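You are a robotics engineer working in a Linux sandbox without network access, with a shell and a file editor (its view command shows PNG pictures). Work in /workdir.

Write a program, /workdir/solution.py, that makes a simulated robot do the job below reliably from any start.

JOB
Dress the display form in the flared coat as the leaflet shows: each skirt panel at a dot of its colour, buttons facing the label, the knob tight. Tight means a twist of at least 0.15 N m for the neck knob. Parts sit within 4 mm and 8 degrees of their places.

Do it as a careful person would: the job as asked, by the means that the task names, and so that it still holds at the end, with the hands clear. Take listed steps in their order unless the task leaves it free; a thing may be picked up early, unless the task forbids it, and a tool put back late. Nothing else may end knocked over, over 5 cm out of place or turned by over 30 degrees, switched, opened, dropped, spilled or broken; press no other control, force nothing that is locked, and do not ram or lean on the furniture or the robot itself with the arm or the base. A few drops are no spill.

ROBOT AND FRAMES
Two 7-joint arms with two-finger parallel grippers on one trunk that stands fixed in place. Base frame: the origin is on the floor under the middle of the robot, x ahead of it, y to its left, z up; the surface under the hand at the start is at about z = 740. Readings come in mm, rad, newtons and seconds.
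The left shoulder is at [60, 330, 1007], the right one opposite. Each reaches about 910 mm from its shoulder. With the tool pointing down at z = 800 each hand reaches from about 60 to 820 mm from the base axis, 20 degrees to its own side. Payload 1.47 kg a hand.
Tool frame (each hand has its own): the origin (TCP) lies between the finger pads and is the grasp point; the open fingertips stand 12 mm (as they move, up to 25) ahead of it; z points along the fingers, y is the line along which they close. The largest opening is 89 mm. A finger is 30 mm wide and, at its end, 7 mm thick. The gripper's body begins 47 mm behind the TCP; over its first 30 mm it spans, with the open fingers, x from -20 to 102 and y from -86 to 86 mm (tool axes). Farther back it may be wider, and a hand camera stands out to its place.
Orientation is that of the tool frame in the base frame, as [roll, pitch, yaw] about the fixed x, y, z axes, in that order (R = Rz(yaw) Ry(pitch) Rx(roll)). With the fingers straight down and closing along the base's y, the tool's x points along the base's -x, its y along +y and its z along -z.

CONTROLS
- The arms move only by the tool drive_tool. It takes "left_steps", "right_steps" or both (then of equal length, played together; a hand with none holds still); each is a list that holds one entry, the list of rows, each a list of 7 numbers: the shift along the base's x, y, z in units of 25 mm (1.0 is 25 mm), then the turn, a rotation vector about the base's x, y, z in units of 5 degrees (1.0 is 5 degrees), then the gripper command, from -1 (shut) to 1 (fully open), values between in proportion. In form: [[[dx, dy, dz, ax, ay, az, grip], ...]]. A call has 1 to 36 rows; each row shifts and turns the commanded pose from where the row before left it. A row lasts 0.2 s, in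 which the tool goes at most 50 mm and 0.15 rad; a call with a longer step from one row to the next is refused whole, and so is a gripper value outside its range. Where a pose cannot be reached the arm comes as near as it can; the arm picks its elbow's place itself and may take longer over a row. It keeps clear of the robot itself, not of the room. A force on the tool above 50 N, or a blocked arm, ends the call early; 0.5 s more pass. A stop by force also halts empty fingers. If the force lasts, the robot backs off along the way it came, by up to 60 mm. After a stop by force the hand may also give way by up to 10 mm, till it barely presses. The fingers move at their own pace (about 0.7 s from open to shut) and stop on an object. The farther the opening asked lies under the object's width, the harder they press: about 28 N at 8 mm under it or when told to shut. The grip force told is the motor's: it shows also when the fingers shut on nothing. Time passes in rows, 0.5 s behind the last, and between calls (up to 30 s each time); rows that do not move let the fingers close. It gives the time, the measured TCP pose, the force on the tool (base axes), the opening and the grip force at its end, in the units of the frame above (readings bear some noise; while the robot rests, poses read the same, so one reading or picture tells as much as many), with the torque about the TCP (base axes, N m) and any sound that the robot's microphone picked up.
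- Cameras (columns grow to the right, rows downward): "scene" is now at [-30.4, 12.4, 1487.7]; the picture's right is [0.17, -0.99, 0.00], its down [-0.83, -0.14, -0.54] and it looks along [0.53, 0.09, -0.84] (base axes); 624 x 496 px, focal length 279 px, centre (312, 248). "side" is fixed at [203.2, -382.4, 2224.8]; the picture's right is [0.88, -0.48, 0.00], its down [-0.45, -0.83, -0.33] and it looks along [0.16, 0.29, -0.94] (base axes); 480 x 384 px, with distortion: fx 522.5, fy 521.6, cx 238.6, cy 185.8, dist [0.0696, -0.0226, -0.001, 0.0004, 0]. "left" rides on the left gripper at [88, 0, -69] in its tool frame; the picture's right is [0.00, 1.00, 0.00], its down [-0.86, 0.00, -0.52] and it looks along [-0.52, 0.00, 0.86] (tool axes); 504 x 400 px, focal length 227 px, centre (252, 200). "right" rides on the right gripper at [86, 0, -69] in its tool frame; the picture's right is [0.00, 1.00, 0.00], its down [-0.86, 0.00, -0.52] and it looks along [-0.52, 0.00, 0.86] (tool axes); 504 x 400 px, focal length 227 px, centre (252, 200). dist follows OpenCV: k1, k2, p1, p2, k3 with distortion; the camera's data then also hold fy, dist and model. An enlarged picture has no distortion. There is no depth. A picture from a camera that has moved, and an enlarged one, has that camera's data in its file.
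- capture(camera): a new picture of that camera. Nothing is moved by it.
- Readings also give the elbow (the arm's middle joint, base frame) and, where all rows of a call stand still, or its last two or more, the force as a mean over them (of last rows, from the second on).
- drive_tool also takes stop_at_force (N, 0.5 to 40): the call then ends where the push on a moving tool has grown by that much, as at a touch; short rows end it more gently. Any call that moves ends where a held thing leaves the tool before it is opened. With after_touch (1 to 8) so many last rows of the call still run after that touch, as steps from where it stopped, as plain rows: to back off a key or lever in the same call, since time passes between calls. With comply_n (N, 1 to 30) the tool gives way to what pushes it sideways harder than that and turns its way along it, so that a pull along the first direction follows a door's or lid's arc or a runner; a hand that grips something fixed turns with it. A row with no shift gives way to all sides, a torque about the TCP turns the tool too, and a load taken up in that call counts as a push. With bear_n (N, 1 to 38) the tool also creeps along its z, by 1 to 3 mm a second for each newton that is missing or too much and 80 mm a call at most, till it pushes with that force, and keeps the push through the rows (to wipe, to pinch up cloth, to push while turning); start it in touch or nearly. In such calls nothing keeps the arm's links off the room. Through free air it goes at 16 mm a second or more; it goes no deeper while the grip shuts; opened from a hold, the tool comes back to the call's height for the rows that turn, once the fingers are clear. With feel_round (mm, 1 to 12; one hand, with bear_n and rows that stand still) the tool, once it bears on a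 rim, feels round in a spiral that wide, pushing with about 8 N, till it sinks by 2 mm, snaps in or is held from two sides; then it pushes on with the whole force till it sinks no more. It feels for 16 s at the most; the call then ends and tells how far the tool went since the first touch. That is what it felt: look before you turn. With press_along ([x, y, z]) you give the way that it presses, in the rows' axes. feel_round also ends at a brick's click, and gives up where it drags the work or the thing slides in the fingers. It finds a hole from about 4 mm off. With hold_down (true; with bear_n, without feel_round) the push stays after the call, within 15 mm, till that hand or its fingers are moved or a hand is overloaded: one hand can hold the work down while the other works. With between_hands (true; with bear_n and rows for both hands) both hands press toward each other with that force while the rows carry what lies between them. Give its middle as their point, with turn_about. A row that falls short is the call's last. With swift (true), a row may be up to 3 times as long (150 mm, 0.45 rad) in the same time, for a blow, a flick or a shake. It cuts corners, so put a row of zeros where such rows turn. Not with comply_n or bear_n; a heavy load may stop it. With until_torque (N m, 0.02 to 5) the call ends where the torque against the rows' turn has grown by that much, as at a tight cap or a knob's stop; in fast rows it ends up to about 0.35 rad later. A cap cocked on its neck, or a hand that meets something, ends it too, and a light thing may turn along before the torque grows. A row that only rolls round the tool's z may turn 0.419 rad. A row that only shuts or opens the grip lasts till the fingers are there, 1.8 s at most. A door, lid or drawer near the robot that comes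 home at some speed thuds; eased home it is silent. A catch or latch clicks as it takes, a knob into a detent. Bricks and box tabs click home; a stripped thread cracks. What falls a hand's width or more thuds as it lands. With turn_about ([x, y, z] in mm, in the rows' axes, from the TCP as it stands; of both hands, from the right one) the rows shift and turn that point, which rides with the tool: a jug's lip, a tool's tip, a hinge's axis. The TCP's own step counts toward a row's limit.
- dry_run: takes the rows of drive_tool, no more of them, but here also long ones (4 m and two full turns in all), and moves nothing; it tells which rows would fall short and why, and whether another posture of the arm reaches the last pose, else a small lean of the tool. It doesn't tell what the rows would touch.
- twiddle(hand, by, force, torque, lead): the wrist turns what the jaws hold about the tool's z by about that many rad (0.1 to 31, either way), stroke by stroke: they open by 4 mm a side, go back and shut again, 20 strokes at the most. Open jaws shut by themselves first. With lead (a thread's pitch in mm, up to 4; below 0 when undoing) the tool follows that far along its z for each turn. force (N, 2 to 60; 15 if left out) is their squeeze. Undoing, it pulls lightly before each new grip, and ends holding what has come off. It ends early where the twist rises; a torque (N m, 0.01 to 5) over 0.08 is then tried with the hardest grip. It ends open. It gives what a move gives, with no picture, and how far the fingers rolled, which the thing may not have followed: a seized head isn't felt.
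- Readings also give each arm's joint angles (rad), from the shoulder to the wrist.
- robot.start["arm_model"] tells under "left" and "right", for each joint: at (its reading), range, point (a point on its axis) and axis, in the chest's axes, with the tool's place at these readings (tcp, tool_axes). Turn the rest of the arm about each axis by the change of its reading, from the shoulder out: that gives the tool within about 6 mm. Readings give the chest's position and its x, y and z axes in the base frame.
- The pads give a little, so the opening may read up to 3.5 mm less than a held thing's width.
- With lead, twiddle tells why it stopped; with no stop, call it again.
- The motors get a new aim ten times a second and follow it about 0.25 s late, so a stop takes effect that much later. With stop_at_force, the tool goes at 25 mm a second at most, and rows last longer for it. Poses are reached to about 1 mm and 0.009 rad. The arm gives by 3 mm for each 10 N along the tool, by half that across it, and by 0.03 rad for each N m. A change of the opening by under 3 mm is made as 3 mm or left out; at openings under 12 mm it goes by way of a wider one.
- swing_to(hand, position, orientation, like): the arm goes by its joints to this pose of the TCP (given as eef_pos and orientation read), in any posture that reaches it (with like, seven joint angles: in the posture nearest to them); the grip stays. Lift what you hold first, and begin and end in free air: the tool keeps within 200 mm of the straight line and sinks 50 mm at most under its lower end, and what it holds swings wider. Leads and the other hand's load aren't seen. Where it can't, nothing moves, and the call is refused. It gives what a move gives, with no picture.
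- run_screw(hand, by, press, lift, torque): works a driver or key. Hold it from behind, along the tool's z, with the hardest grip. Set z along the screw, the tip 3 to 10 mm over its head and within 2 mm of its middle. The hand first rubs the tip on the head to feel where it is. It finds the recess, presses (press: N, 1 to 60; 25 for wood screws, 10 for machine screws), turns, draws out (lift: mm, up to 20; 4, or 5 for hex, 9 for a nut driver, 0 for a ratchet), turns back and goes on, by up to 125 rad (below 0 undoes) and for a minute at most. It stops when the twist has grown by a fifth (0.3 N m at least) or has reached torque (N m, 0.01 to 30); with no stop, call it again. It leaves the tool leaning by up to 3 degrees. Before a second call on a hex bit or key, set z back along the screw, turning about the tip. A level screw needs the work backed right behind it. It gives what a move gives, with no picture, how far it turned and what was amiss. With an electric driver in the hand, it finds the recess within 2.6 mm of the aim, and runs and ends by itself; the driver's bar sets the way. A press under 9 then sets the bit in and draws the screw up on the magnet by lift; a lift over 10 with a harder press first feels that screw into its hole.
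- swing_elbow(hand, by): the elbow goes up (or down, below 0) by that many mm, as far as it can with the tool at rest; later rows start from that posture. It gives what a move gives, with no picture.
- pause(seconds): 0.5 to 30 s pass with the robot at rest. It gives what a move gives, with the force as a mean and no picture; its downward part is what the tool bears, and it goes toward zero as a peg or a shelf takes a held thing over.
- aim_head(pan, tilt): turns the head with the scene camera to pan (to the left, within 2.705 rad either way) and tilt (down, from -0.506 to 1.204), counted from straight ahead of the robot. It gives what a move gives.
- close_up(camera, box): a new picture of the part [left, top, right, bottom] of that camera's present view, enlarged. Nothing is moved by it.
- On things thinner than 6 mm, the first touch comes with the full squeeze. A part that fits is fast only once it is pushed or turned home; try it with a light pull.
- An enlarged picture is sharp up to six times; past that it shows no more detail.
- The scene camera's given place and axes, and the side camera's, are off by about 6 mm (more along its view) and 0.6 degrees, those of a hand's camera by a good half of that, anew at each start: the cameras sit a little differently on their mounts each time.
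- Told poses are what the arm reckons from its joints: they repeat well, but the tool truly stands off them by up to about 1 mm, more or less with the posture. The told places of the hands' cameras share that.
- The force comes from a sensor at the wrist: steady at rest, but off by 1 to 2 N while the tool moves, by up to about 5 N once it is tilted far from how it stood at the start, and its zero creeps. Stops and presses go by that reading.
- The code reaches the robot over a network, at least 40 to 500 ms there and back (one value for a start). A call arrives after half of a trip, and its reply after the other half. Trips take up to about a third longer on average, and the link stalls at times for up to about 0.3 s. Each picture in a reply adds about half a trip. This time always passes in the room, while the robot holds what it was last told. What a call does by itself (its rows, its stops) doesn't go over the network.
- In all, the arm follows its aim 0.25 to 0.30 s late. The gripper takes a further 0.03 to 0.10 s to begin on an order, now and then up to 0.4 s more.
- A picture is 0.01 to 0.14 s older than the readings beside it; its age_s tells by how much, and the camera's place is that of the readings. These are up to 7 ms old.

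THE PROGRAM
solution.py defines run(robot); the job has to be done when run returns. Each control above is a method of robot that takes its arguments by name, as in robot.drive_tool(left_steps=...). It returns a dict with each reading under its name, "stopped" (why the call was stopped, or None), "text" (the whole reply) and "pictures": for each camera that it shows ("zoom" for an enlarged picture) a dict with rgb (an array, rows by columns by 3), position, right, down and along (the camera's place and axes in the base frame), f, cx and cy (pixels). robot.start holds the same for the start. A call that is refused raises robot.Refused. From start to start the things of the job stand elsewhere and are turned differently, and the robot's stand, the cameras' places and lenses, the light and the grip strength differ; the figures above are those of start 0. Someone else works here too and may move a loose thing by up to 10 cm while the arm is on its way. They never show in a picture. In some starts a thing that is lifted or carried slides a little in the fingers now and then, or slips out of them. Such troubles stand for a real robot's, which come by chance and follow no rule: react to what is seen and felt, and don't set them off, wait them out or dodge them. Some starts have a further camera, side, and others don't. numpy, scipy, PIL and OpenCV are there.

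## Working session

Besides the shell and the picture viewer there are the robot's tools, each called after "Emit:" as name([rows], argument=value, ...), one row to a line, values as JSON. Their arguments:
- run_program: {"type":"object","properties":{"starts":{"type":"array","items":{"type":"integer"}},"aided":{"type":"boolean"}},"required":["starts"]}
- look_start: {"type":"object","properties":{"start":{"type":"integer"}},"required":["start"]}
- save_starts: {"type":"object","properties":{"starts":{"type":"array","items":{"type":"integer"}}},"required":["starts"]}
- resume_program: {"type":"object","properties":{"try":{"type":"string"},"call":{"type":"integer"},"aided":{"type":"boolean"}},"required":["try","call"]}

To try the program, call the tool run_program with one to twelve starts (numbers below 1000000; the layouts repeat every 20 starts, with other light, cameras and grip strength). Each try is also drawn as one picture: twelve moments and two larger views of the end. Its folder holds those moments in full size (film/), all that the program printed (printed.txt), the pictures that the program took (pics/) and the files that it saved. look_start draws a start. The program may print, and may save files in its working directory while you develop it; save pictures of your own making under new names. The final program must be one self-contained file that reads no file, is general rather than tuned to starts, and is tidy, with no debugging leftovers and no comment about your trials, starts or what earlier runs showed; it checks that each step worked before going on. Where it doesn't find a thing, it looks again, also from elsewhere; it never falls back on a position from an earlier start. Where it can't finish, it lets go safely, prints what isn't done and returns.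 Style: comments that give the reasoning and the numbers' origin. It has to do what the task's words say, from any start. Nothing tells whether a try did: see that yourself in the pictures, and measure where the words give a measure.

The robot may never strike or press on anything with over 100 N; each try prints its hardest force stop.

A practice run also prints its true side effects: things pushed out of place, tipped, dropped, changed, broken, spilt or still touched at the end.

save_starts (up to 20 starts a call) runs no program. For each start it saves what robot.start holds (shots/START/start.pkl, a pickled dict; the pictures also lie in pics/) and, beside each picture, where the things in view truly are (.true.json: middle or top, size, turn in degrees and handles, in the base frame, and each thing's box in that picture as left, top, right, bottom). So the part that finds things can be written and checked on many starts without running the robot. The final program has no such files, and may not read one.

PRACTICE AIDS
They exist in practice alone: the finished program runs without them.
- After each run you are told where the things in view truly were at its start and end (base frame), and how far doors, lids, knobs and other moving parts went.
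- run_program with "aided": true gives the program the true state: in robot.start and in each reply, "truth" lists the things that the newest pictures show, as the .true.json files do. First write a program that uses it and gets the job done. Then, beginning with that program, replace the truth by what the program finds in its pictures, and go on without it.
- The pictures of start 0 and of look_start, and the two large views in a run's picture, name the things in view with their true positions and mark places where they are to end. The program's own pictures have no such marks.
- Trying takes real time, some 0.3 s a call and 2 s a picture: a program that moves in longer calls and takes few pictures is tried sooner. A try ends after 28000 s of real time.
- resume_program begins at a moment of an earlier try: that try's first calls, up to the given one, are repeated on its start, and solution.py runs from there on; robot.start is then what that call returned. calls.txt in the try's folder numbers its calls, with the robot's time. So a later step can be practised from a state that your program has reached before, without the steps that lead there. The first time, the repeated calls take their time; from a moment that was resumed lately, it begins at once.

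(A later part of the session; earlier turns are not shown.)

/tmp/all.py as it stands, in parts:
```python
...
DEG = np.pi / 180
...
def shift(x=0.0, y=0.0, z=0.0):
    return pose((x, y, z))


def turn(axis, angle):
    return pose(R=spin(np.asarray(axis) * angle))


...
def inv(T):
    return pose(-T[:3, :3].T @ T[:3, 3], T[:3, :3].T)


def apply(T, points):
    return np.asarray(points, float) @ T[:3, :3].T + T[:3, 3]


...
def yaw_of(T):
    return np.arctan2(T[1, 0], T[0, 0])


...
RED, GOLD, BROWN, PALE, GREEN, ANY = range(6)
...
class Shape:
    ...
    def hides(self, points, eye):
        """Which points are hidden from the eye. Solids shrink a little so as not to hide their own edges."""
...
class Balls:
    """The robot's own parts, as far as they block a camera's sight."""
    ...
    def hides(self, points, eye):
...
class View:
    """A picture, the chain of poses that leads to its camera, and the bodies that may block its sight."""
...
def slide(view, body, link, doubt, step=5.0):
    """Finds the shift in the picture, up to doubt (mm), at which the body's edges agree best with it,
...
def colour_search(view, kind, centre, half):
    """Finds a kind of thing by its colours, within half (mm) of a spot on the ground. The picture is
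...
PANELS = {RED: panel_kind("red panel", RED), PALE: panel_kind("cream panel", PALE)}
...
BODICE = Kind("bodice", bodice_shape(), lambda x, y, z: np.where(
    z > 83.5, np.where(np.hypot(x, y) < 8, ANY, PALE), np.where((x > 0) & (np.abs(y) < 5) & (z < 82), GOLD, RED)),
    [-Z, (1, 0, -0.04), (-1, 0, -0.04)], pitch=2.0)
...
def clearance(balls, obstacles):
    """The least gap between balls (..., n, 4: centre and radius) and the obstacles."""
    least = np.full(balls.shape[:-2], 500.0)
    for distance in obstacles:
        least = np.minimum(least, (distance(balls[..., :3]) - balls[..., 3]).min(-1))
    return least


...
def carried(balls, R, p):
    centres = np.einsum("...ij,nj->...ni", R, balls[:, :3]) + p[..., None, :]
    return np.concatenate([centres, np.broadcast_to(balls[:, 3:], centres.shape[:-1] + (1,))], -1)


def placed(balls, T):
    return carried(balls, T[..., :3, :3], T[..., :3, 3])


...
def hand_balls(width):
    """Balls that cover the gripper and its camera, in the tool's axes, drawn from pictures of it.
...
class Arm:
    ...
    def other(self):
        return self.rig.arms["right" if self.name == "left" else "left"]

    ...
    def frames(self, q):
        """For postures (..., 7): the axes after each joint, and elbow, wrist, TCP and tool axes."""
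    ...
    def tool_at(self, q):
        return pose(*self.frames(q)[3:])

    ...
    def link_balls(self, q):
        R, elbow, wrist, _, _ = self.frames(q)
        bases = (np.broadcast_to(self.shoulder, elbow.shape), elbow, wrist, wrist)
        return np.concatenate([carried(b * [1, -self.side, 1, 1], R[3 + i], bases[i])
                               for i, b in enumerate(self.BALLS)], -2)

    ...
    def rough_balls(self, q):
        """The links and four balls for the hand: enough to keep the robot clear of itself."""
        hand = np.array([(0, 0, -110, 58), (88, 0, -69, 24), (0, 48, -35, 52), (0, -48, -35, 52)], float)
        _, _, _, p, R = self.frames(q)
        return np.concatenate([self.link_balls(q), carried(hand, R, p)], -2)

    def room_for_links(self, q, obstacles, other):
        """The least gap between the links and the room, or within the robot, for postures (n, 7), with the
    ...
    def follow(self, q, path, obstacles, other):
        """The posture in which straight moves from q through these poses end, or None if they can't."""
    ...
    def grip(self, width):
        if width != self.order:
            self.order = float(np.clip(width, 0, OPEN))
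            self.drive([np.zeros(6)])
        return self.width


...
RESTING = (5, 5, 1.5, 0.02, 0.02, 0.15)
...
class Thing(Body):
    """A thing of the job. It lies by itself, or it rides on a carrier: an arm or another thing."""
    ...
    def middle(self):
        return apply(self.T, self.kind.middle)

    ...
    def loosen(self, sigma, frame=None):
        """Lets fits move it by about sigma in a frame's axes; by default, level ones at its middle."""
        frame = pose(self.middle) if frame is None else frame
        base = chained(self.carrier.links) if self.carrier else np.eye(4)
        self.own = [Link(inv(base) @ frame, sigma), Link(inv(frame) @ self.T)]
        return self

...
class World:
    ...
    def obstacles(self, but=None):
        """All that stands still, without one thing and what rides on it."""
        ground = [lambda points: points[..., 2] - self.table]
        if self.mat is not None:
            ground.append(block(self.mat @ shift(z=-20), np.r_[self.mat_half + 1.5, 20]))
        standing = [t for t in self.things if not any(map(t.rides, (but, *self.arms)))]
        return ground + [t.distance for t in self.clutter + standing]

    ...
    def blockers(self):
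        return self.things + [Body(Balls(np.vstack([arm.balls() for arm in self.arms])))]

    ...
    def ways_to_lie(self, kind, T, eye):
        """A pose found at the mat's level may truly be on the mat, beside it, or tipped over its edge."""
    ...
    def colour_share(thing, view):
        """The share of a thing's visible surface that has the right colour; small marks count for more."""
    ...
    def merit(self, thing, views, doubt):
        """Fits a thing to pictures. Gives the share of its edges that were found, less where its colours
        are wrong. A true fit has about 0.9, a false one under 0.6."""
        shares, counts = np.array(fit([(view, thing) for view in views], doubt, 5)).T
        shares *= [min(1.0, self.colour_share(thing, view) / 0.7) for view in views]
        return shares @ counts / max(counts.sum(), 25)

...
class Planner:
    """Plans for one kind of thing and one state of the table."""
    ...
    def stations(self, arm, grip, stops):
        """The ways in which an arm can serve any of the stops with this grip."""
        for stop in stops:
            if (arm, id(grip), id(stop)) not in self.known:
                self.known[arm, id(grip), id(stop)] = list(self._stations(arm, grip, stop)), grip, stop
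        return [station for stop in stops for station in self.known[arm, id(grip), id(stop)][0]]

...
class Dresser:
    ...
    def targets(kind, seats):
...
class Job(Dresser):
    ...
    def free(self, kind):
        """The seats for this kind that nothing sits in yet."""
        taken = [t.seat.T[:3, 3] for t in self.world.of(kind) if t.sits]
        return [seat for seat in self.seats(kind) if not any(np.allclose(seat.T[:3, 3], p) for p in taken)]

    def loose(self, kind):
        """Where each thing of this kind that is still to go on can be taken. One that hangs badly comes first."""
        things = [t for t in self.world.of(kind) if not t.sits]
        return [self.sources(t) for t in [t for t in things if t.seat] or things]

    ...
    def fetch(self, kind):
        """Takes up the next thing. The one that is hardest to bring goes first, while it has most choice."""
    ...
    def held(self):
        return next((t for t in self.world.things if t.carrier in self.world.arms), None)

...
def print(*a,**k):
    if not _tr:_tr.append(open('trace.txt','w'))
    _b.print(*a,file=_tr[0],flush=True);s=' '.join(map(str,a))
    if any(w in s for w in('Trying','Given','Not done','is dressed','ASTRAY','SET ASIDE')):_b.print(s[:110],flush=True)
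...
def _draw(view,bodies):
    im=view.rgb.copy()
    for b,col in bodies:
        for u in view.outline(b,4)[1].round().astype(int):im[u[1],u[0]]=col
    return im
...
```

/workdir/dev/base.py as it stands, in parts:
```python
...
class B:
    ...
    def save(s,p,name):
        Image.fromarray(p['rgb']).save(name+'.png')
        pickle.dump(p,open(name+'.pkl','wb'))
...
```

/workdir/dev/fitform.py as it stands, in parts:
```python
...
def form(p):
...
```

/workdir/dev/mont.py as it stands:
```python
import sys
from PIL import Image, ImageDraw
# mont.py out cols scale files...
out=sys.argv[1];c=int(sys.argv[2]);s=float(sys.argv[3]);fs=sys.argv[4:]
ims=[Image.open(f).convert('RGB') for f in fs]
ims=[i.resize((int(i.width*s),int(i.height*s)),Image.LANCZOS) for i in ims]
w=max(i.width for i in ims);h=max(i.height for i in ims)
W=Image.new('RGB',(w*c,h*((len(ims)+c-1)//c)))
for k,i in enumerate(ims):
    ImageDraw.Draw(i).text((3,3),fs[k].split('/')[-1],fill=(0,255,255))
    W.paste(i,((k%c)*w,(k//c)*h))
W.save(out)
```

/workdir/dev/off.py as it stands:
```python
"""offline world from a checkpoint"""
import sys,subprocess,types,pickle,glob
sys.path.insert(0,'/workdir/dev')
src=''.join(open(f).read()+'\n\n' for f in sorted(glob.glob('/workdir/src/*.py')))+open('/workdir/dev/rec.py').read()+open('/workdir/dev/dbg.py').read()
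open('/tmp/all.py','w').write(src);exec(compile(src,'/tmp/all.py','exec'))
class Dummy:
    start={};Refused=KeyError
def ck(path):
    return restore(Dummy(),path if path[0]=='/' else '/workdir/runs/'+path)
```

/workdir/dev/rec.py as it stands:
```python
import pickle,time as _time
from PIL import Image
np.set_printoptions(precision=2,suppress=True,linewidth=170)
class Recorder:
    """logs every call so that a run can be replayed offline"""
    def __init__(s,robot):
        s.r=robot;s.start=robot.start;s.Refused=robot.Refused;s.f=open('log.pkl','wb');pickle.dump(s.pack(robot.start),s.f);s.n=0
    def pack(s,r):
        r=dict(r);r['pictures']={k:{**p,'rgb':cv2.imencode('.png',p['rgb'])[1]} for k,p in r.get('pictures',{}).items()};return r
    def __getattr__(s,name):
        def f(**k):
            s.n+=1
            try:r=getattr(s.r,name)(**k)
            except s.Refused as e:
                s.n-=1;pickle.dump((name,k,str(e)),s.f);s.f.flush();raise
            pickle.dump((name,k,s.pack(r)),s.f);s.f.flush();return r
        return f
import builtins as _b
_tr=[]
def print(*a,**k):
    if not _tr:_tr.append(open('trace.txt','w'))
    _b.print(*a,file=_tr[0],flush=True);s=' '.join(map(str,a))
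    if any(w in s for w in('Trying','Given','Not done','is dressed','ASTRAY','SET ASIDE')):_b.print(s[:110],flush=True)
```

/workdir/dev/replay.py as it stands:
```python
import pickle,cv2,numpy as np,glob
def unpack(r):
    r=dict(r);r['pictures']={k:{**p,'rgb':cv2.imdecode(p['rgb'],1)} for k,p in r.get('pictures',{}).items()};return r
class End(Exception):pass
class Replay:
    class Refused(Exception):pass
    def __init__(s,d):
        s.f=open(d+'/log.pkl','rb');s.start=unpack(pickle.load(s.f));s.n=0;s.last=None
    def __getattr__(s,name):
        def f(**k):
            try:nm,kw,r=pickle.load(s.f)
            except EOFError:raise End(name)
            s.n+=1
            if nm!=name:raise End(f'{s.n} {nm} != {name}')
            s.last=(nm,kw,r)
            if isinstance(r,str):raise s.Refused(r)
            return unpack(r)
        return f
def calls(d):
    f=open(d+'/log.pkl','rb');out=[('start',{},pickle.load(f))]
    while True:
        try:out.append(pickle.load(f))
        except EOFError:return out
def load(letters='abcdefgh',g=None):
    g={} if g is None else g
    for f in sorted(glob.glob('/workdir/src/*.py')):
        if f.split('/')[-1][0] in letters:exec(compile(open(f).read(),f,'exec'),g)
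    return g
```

```bash
cd /workdir/dev && cat >> /tmp/q.py <<'E'
E
cat > /tmp/q.py <<'E'
exec(open('/workdir/dev/off.py').read());print=_b.print
import time
j=ck('/tmp/024_start48/ck0048.pkl');w=j.world;t=j.held();arm=t.carrier;kind=t.kind
ob=w.obstacles();names=['table','mat']+['clutter']*len(w.clutter)+[x.kind.name for x in w.things if x is not t]
def who(q):
    _,_,_,p,R=arm.frames(q);hand=carried(np.vstack([hand_balls(arm.width),arm.load]),R,p)
    r=[(float(min(clearance(hand,[o]),clearance(arm.link_balls(q),[o])).round(0)),n) for o,n in zip(ob,names)]
    return p.round(0),sorted(r)[:3],arm.room_for_links(q[None],[],arm.other.q)+15
for dz in (0,30,60,100,150):
    q=arm.follow(arm.q,[shift(z=dz)@arm.tool],ob,arm.other.q);print(dz,q,who(q))
goal=np.array([-0.42,0.58,0.48,2.58,-1.25,-0.87,-0.05])
for q in np.linspace(arm.q,goal,12):print(who(q))
for c in w.clutter:print(c.hoops[0].reshape(-1,3).min(0),c.hoops[0].reshape(-1,3).max(0))
E
python /tmp/q.py; python mont.py /tmp/m.png 3 0.9 /tmp/c35.png /tmp/c36.png /tmp/c41.png /tmp/c47.png /tmp/c56.png /tmp/c34.png
```

```text
0 [-0.23  0.42  0.5   1.99 -0.16  0.77 -1.22] (array([572., 191., 825.]), [(21.0, 'clutter'), (32.0, 'bodice'), (34.0, 'red panel')], array([135.99]))
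30 [-0.25  0.37  0.53  1.97 -0.13  0.84 -1.24] (array([572., 191., 855.]), [(22.0, 'clutter'), (36.0, 'bodice'), (40.0, 'sleeve')], array([135.24]))
60 [-0.27  0.32  0.55  1.94 -0.1   0.91 -1.25] (array([572., 191., 885.]), [(24.0, 'clutter'), (43.0, 'sleeve'), (49.0, 'bodice')], array([134.28]))
100 [-0.29  0.27  0.58  1.89 -0.07  1.01 -1.27] (array([572., 191., 925.]), [(32.0, 'clutter'), (56.0, 'sleeve'), (63.0, 'sleeve stand')], array([132.65]))
150 [-0.3   0.22  0.58  1.8  -0.04  1.14 -1.28] (array([572., 191., 975.]), [(43.0, 'clutter'), (81.0, 'sleeve'), (100.0, 'bodice')], array([130.02]))
(array([573., 191., 826.]), [(22.0, 'clutter'), (32.0, 'bodice'), (34.0, 'red panel')], array([136.]))
(array([586., 198., 812.]), [(19.0, 'clutter'), (21.0, 'bodice'), (29.0, 'mat')], array([136.98]))
(array([595., 199., 802.]), [(9.0, 'clutter'), (16.0, 'mat'), (20.0, 'bodice')], array([137.18]))
(array([599., 194., 794.]), [(1.0, 'clutter'), (5.0, 'mat'), (14.0, 'table')], array([136.58]))
(array([597., 184., 790.]), [(-4.0, 'mat'), (-0.0, 'clutter'), (5.0, 'table')], array([135.19]))
(array([590., 168., 788.]), [(-10.0, 'mat'), (-1.0, 'table'), (6.0, 'clutter')], array([133.04]))
(array([575., 150., 789.]), [(-13.0, 'mat'), (-4.0, 'table'), (17.0, 'clutter')], array([130.13]))
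(array([555., 129., 794.]), [(-12.0, 'mat'), (-3.0, 'table'), (16.0, 'red panel')], array([126.52]))
(array([529., 109., 803.]), [(-6.0, 'mat'), (3.0, 'table'), (4.0, 'red panel')], array([122.24]))
(array([497.,  89., 817.]), [(-0.0, 'red panel'), (7.0, 'mat'), (16.0, 'table')], array([117.35]))
(array([461.,  73., 836.]), [(13.0, 'form'), (24.0, 'red panel'), (25.0, 'red panel')], array([111.91]))
(array([423.,  62., 860.]), [(30.0, 'form'), (44.0, 'sleeve stand'), (50.0, 'red panel')], array([106.]))
[649.43 338.68 740.14] [888.07 577.32 815.14]
[ 618.75 -268.    740.14] [839.75 173.   980.14]
```

View /tmp/m.png

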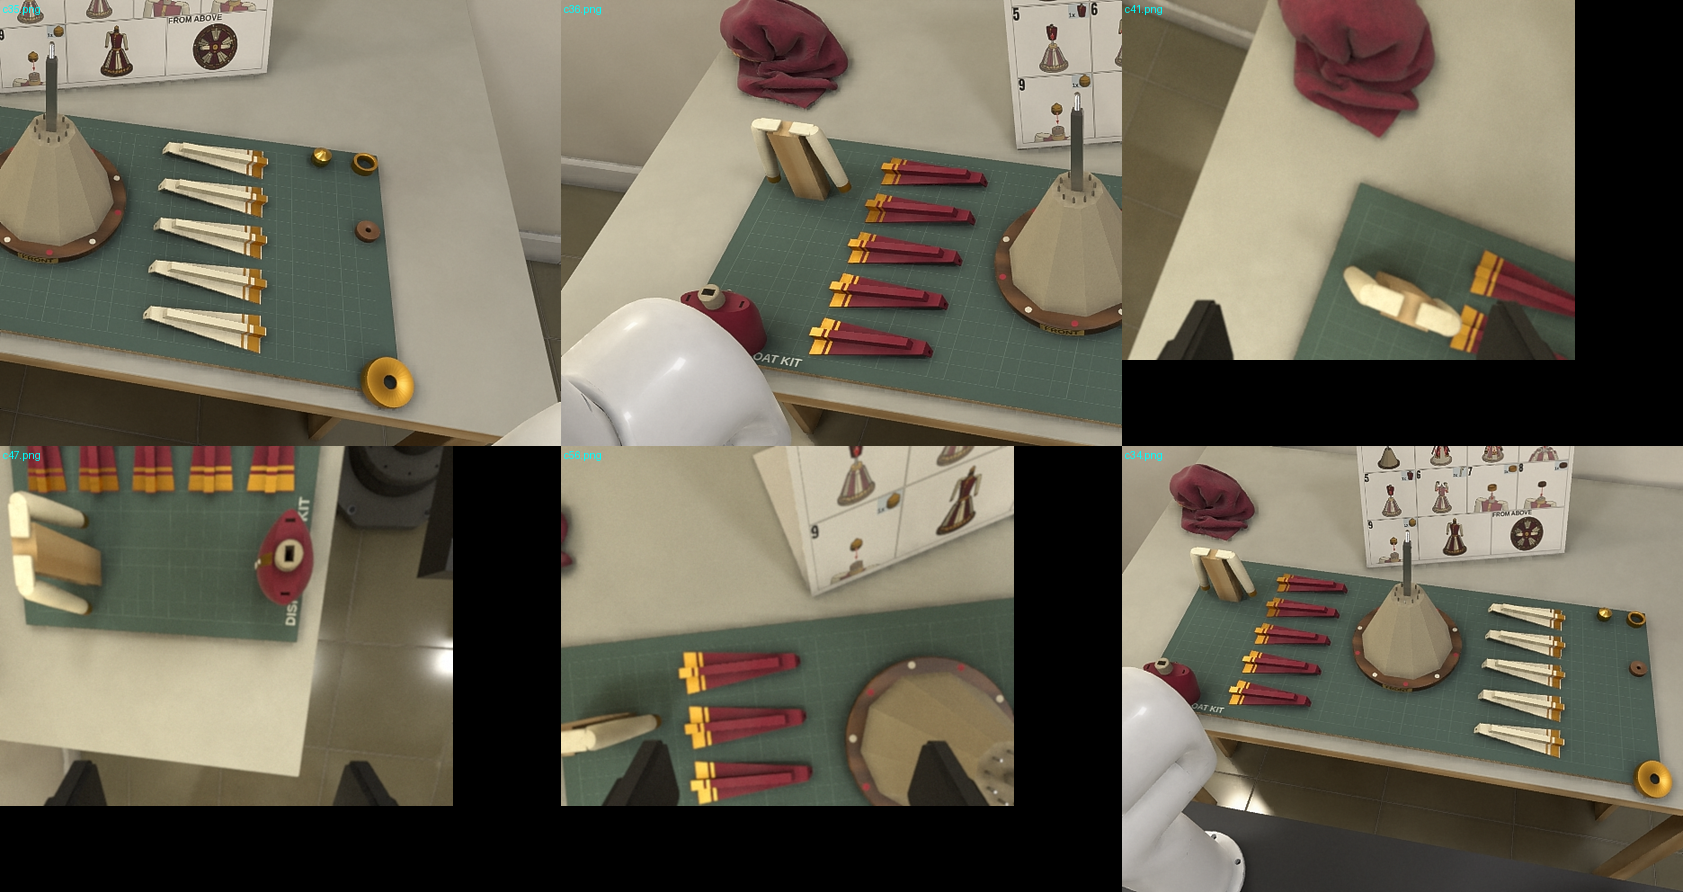

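```bash
cd /workdir/dev && cat > /tmp/q.py <<'E'
exec(open('/workdir/dev/off.py').read());print=_b.print
import replay
j=ck('/tmp/024_start40/ck0040.pkl');w=j.world
C=[c for c in replay.calls('/workdir/runs/024_start40') if not isinstance(c[2],str)]
r=replay.unpack(C[47][2]);j.rig.now.update(r);arm=w.arms[0]
v=View(r['pictures']['zoom'],arm.links+[arm.mount],w.blockers(),w.casts['left'])
tiles=np.array(w.tiles(2,4));print(tiles.round(0))
c=tiles[3]
g=colour_search(v,BODICE,np.r_[c[:2],749],175);g.sort(key=lambda a:-a[0])
for s,T in g[:8]:
    print(round(s,2),apply(T,BODICE.middle).round(0),T[2,:3].round(2),round(yaw_of(T)/DEG))
    for U,sigma in w.ways_to_lie(BODICE,T,v.T[:3,3]):
        t=Thing(BODICE,U).loosen(sigma);slide(v,t,t.own[0],5);print('   ',round(w.merit(t,[v],4),2),round(w.colour_share(t,v),2),t.middle.round(0))
t=Thing(BODICE,shift(337,472,749)@turn(Z,0)).loosen(RESTING);slide(v,t,t.own[0],15);print('true',w.merit(t,[v],4),w.colour_share(t,v),t.middle,yaw_of(t.T))
Image.fromarray(_draw(v,[(t,(0,255,255))])).resize((1008,800)).save('/tmp/m.png')
eye=w.scene_camera.T[:3,3]
G=np.array([(x,y,z) for x in np.arange(250,900,20.) for y in np.arange(-700,701,20.) for z in (750,850)])
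for q in ([-1.25,-.2,0,1.75,0,1.6,0],[-1.6,-.2,0,1.75,0,1.6,0],[-1.6,0.1,0,1.6,0,1.45,0],[-1.4,0.2,0,1.4,0,1.5,0],[-1.9,0,0,1.75,0,1.4,0],[-1.57,0,0,1.75,0,1.4,0]):
    q=np.array(q,float);a=w.arms[0];b=a.rough_balls(q);h=Balls(b).hides(G,eye)
    print(q,a.tool_at(q)[:3,3].round(0),a.frames(q)[1].round(0),'hidden',h.sum(),'min y',G[h,1].min() if h.any() else None,'max x',G[h,0].max() if h.any() else None,a.limits[:,0])
E
python /tmp/q.py
```

```text
[[ 411. -347.  747.]
 [ 411.  -43.  747.]
 [ 411.  261.  747.]
 [ 411.  564.  747.]
 [ 669. -347.  747.]
 [ 669.  -43.  747.]
 [ 669.  261.  747.]
 [ 669.  564.  747.]]
true 0.0 0.0 [337.  472.  798.9] 0.0
[-1.25 -0.2   0.    1.75  0.    1.6   0.  ] [ 189.  717. 1141.] [  58.  324. 1304.] hidden 41 min y 540.0 max x 310.0 [-3.05  3.05]
[-1.6  -0.2   0.    1.75  0.    1.6   0.  ] [  48.  738. 1141.] [  60.  323. 1304.] hidden 67 min y 500.0 max x 330.0 [-3.05  3.05]
[-1.6   0.1   0.    1.6   0.    1.45  0.  ] [  45.  835. 1078.] [  58.  412. 1293.] hidden 18 min y 600.0 max x 290.0 [-3.05  3.05]
[-1.4  0.2  0.   1.4  0.   1.5  0. ] [ 152.  863. 1107.] [  79.  438. 1284.] hidden 14 min y 620.0 max x 290.0 [-3.05  3.05]
[-1.9   0.    0.    1.75  0.    1.4   0.  ] [ -94.  782. 1067.] [  43.  380. 1300.] hidden 31 min y 580.0 max x 310.0 [-3.05  3.05]
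[-1.57  0.    0.    1.75  0.    1.4   0.  ] [  60.  807. 1067.] [  60.  383. 1300.] hidden 30 min y 580.0 max x 310.0 [-3.05  3.05]
```

View /tmp/m.png

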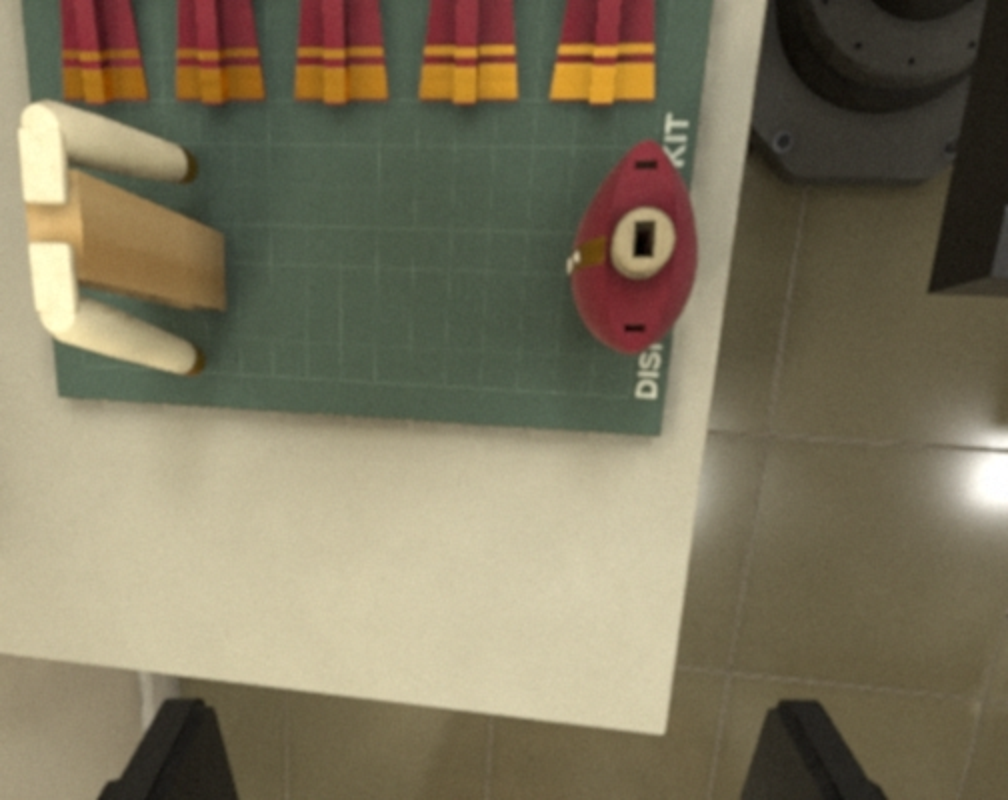

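View /workdir/runs/024_start40/film.png

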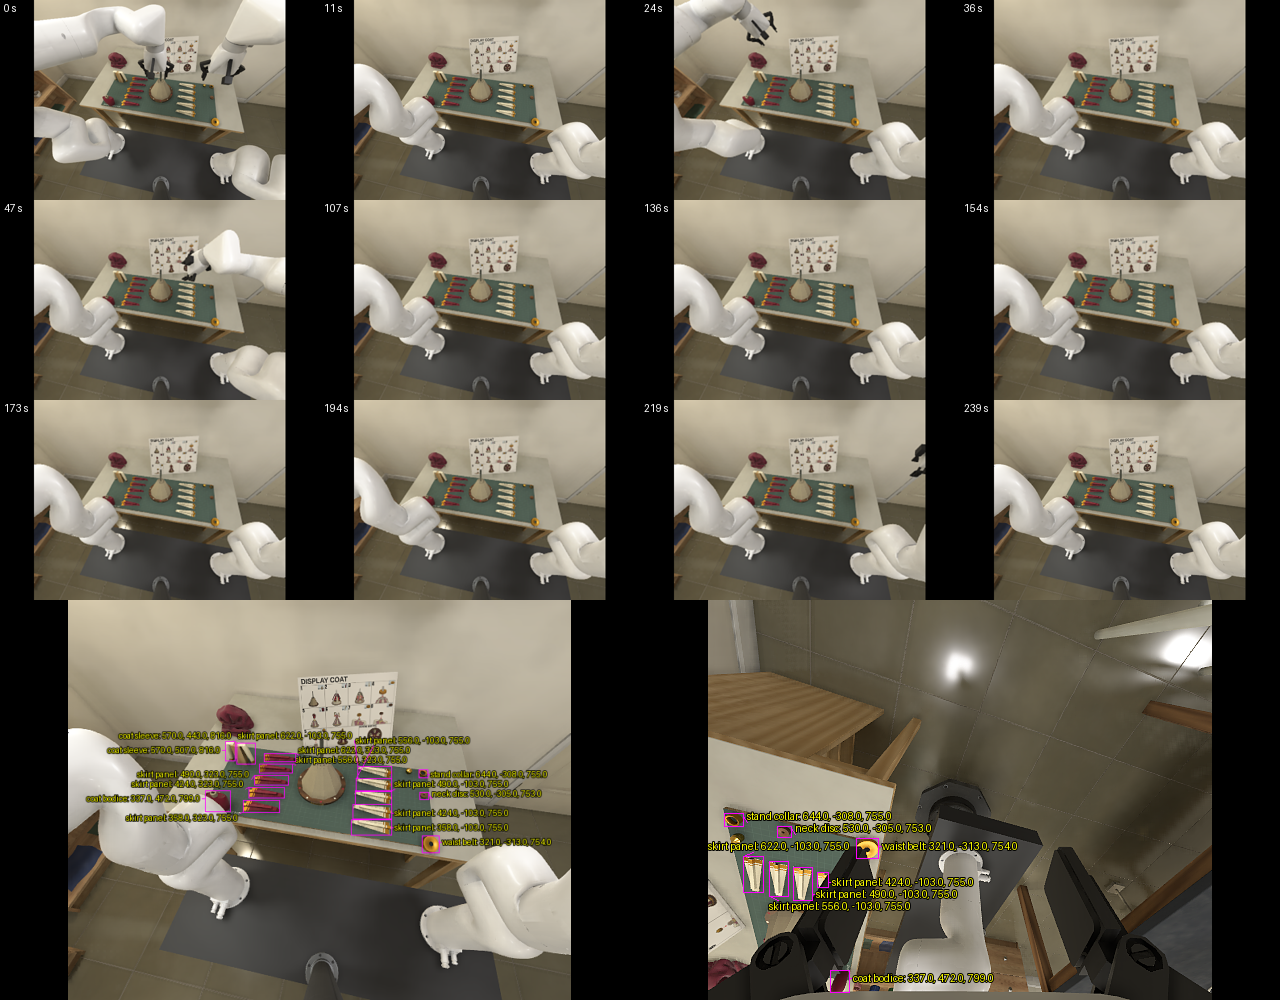

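```bash
cd /workdir/dev && sed -i 's/^r=replay.unpack(C\[47\]\[2\]);/j.rig.now.update(replay.unpack(C[46][2]));r=replay.unpack(C[47][2]);/' /tmp/q.py && python /tmp/q.py | head -40
```

```text
[[ 411. -347.  747.]
 [ 411.  -43.  747.]
 [ 411.  261.  747.]
 [ 411.  564.  747.]
 [ 669. -347.  747.]
 [ 669.  -43.  747.]
 [ 669.  261.  747.]
 [ 669.  564.  747.]]
0.68 [318. 444. 799.] [0. 0. 1.] 9
    0.11 0.3 [315. 440. 797.]
    0.13 0.27 [326. 443. 798.]
    0.1 0.3 [317. 445. 802.]
    0.11 0.26 [325. 441. 802.]
0.68 [318. 442. 799.] [0. 0. 1.] 18
    0.13 0.36 [314. 450. 799.]
    0.12 0.29 [324. 441. 794.]
    0.13 0.32 [316. 444. 796.]
    0.11 0.24 [324. 443. 803.]
0.66 [318. 447. 799.] [0. 0. 1.] 0
    0.13 0.22 [324. 442. 797.]
    0.2 0.37 [320. 446. 802.]
    0.19 0.4 [322. 450. 800.]
    0.09 0.16 [312. 444. 803.]
0.6 [318. 449. 799.] [0. 0. 1.] -9
    0.11 0.29 [312. 451. 796.]
    0.17 0.32 [313. 451. 798.]
    0.17 0.42 [323. 451. 803.]
    0.08 0.18 [313. 443. 798.]
0.6 [318. 442. 799.] [0. 0. 1.] 27
    0.12 0.34 [316. 443. 796.]
    0.18 0.4 [318. 446. 797.]
    0.12 0.35 [318. 444. 801.]
    0.09 0.23 [311. 444. 796.]
0.59 [336. 457. 777.] [-1.    0.    0.04] -171
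    0.27 0.45 [327. 460. 777.]
0.58 [333. 459. 777.] [-1.    0.    0.04] 171
    0.25 0.5 [330. 462. 780.]
0.56 [333. 447. 799.] [0. 0. 1.] 36
    0.09 0.19 [334. 445. 797.]
true 0.7794062000710971 0.63965060557559 [338.71 472.21 797.92] 0.036706454889538546
```

```bash
cd /workdir/dev && cat > /tmp/q.py <<'E'
exec(open('/workdir/dev/off.py').read());print=_b.print
j=ck('024_start49/ck0305.pkl');w=j.world;kind=PANELS[PALE]
print('form',w.form.T[:3,3].round(0),round(yaw_of(w.form.T)/DEG),'free faces',[round(yaw_of(w.form.T@s.T)/DEG) for s in j.free(kind)])
print([(s[0].thing.middle.round(0),s[0].T[2,:3].round(2)) for s in j.loose(kind)])
Job.take=lambda s,st:print('take',st.arm.name,st.stop.thing.middle,s.direct) or setattr(s,'st',st)
Job.move_form=lambda s,a,p:print('turn',a/DEG)
j.fetch(kind)
st=j.st;P=Planner(w,kind);tg=j.targets(kind,j.free(kind));w.things.remove(st.stop.thing)
for d in (0,1,2,3):
    g=st.grip._replace(T=inv(shift(2.4*d/3,.4*d/3,1.3*d/3))@st.grip.T)
    print(d,[round(s.cost,1) for s in P.stations(st.arm,g,tg)],[min(clearance(placed(hand_balls(g.opening),t.T@g.T),[o]) for o in w.obstacles()).round(1) for t in tg])
E
python /tmp/q.py
```

```text
form [609.  59. 765.] 180 free faces [0, 72]
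[(array([ 522., -153.,  756.]), array([0.89, 0.  , 0.46])), (array([ 654., -154.,  756.]), array([0.89, 0.  , 0.46]))]
take left [ 521.67 -153.42  755.72] True
0 [np.float64(0.0), np.float64(0.4), np.float64(0.7)] [np.float64(-12.8), np.float64(2.2)]
1 [] [np.float64(-12.2), np.float64(1.5)]
2 [] [np.float64(-11.5), np.float64(0.7)]
3 [] [np.float64(-10.9), np.float64(-0.1)]
```

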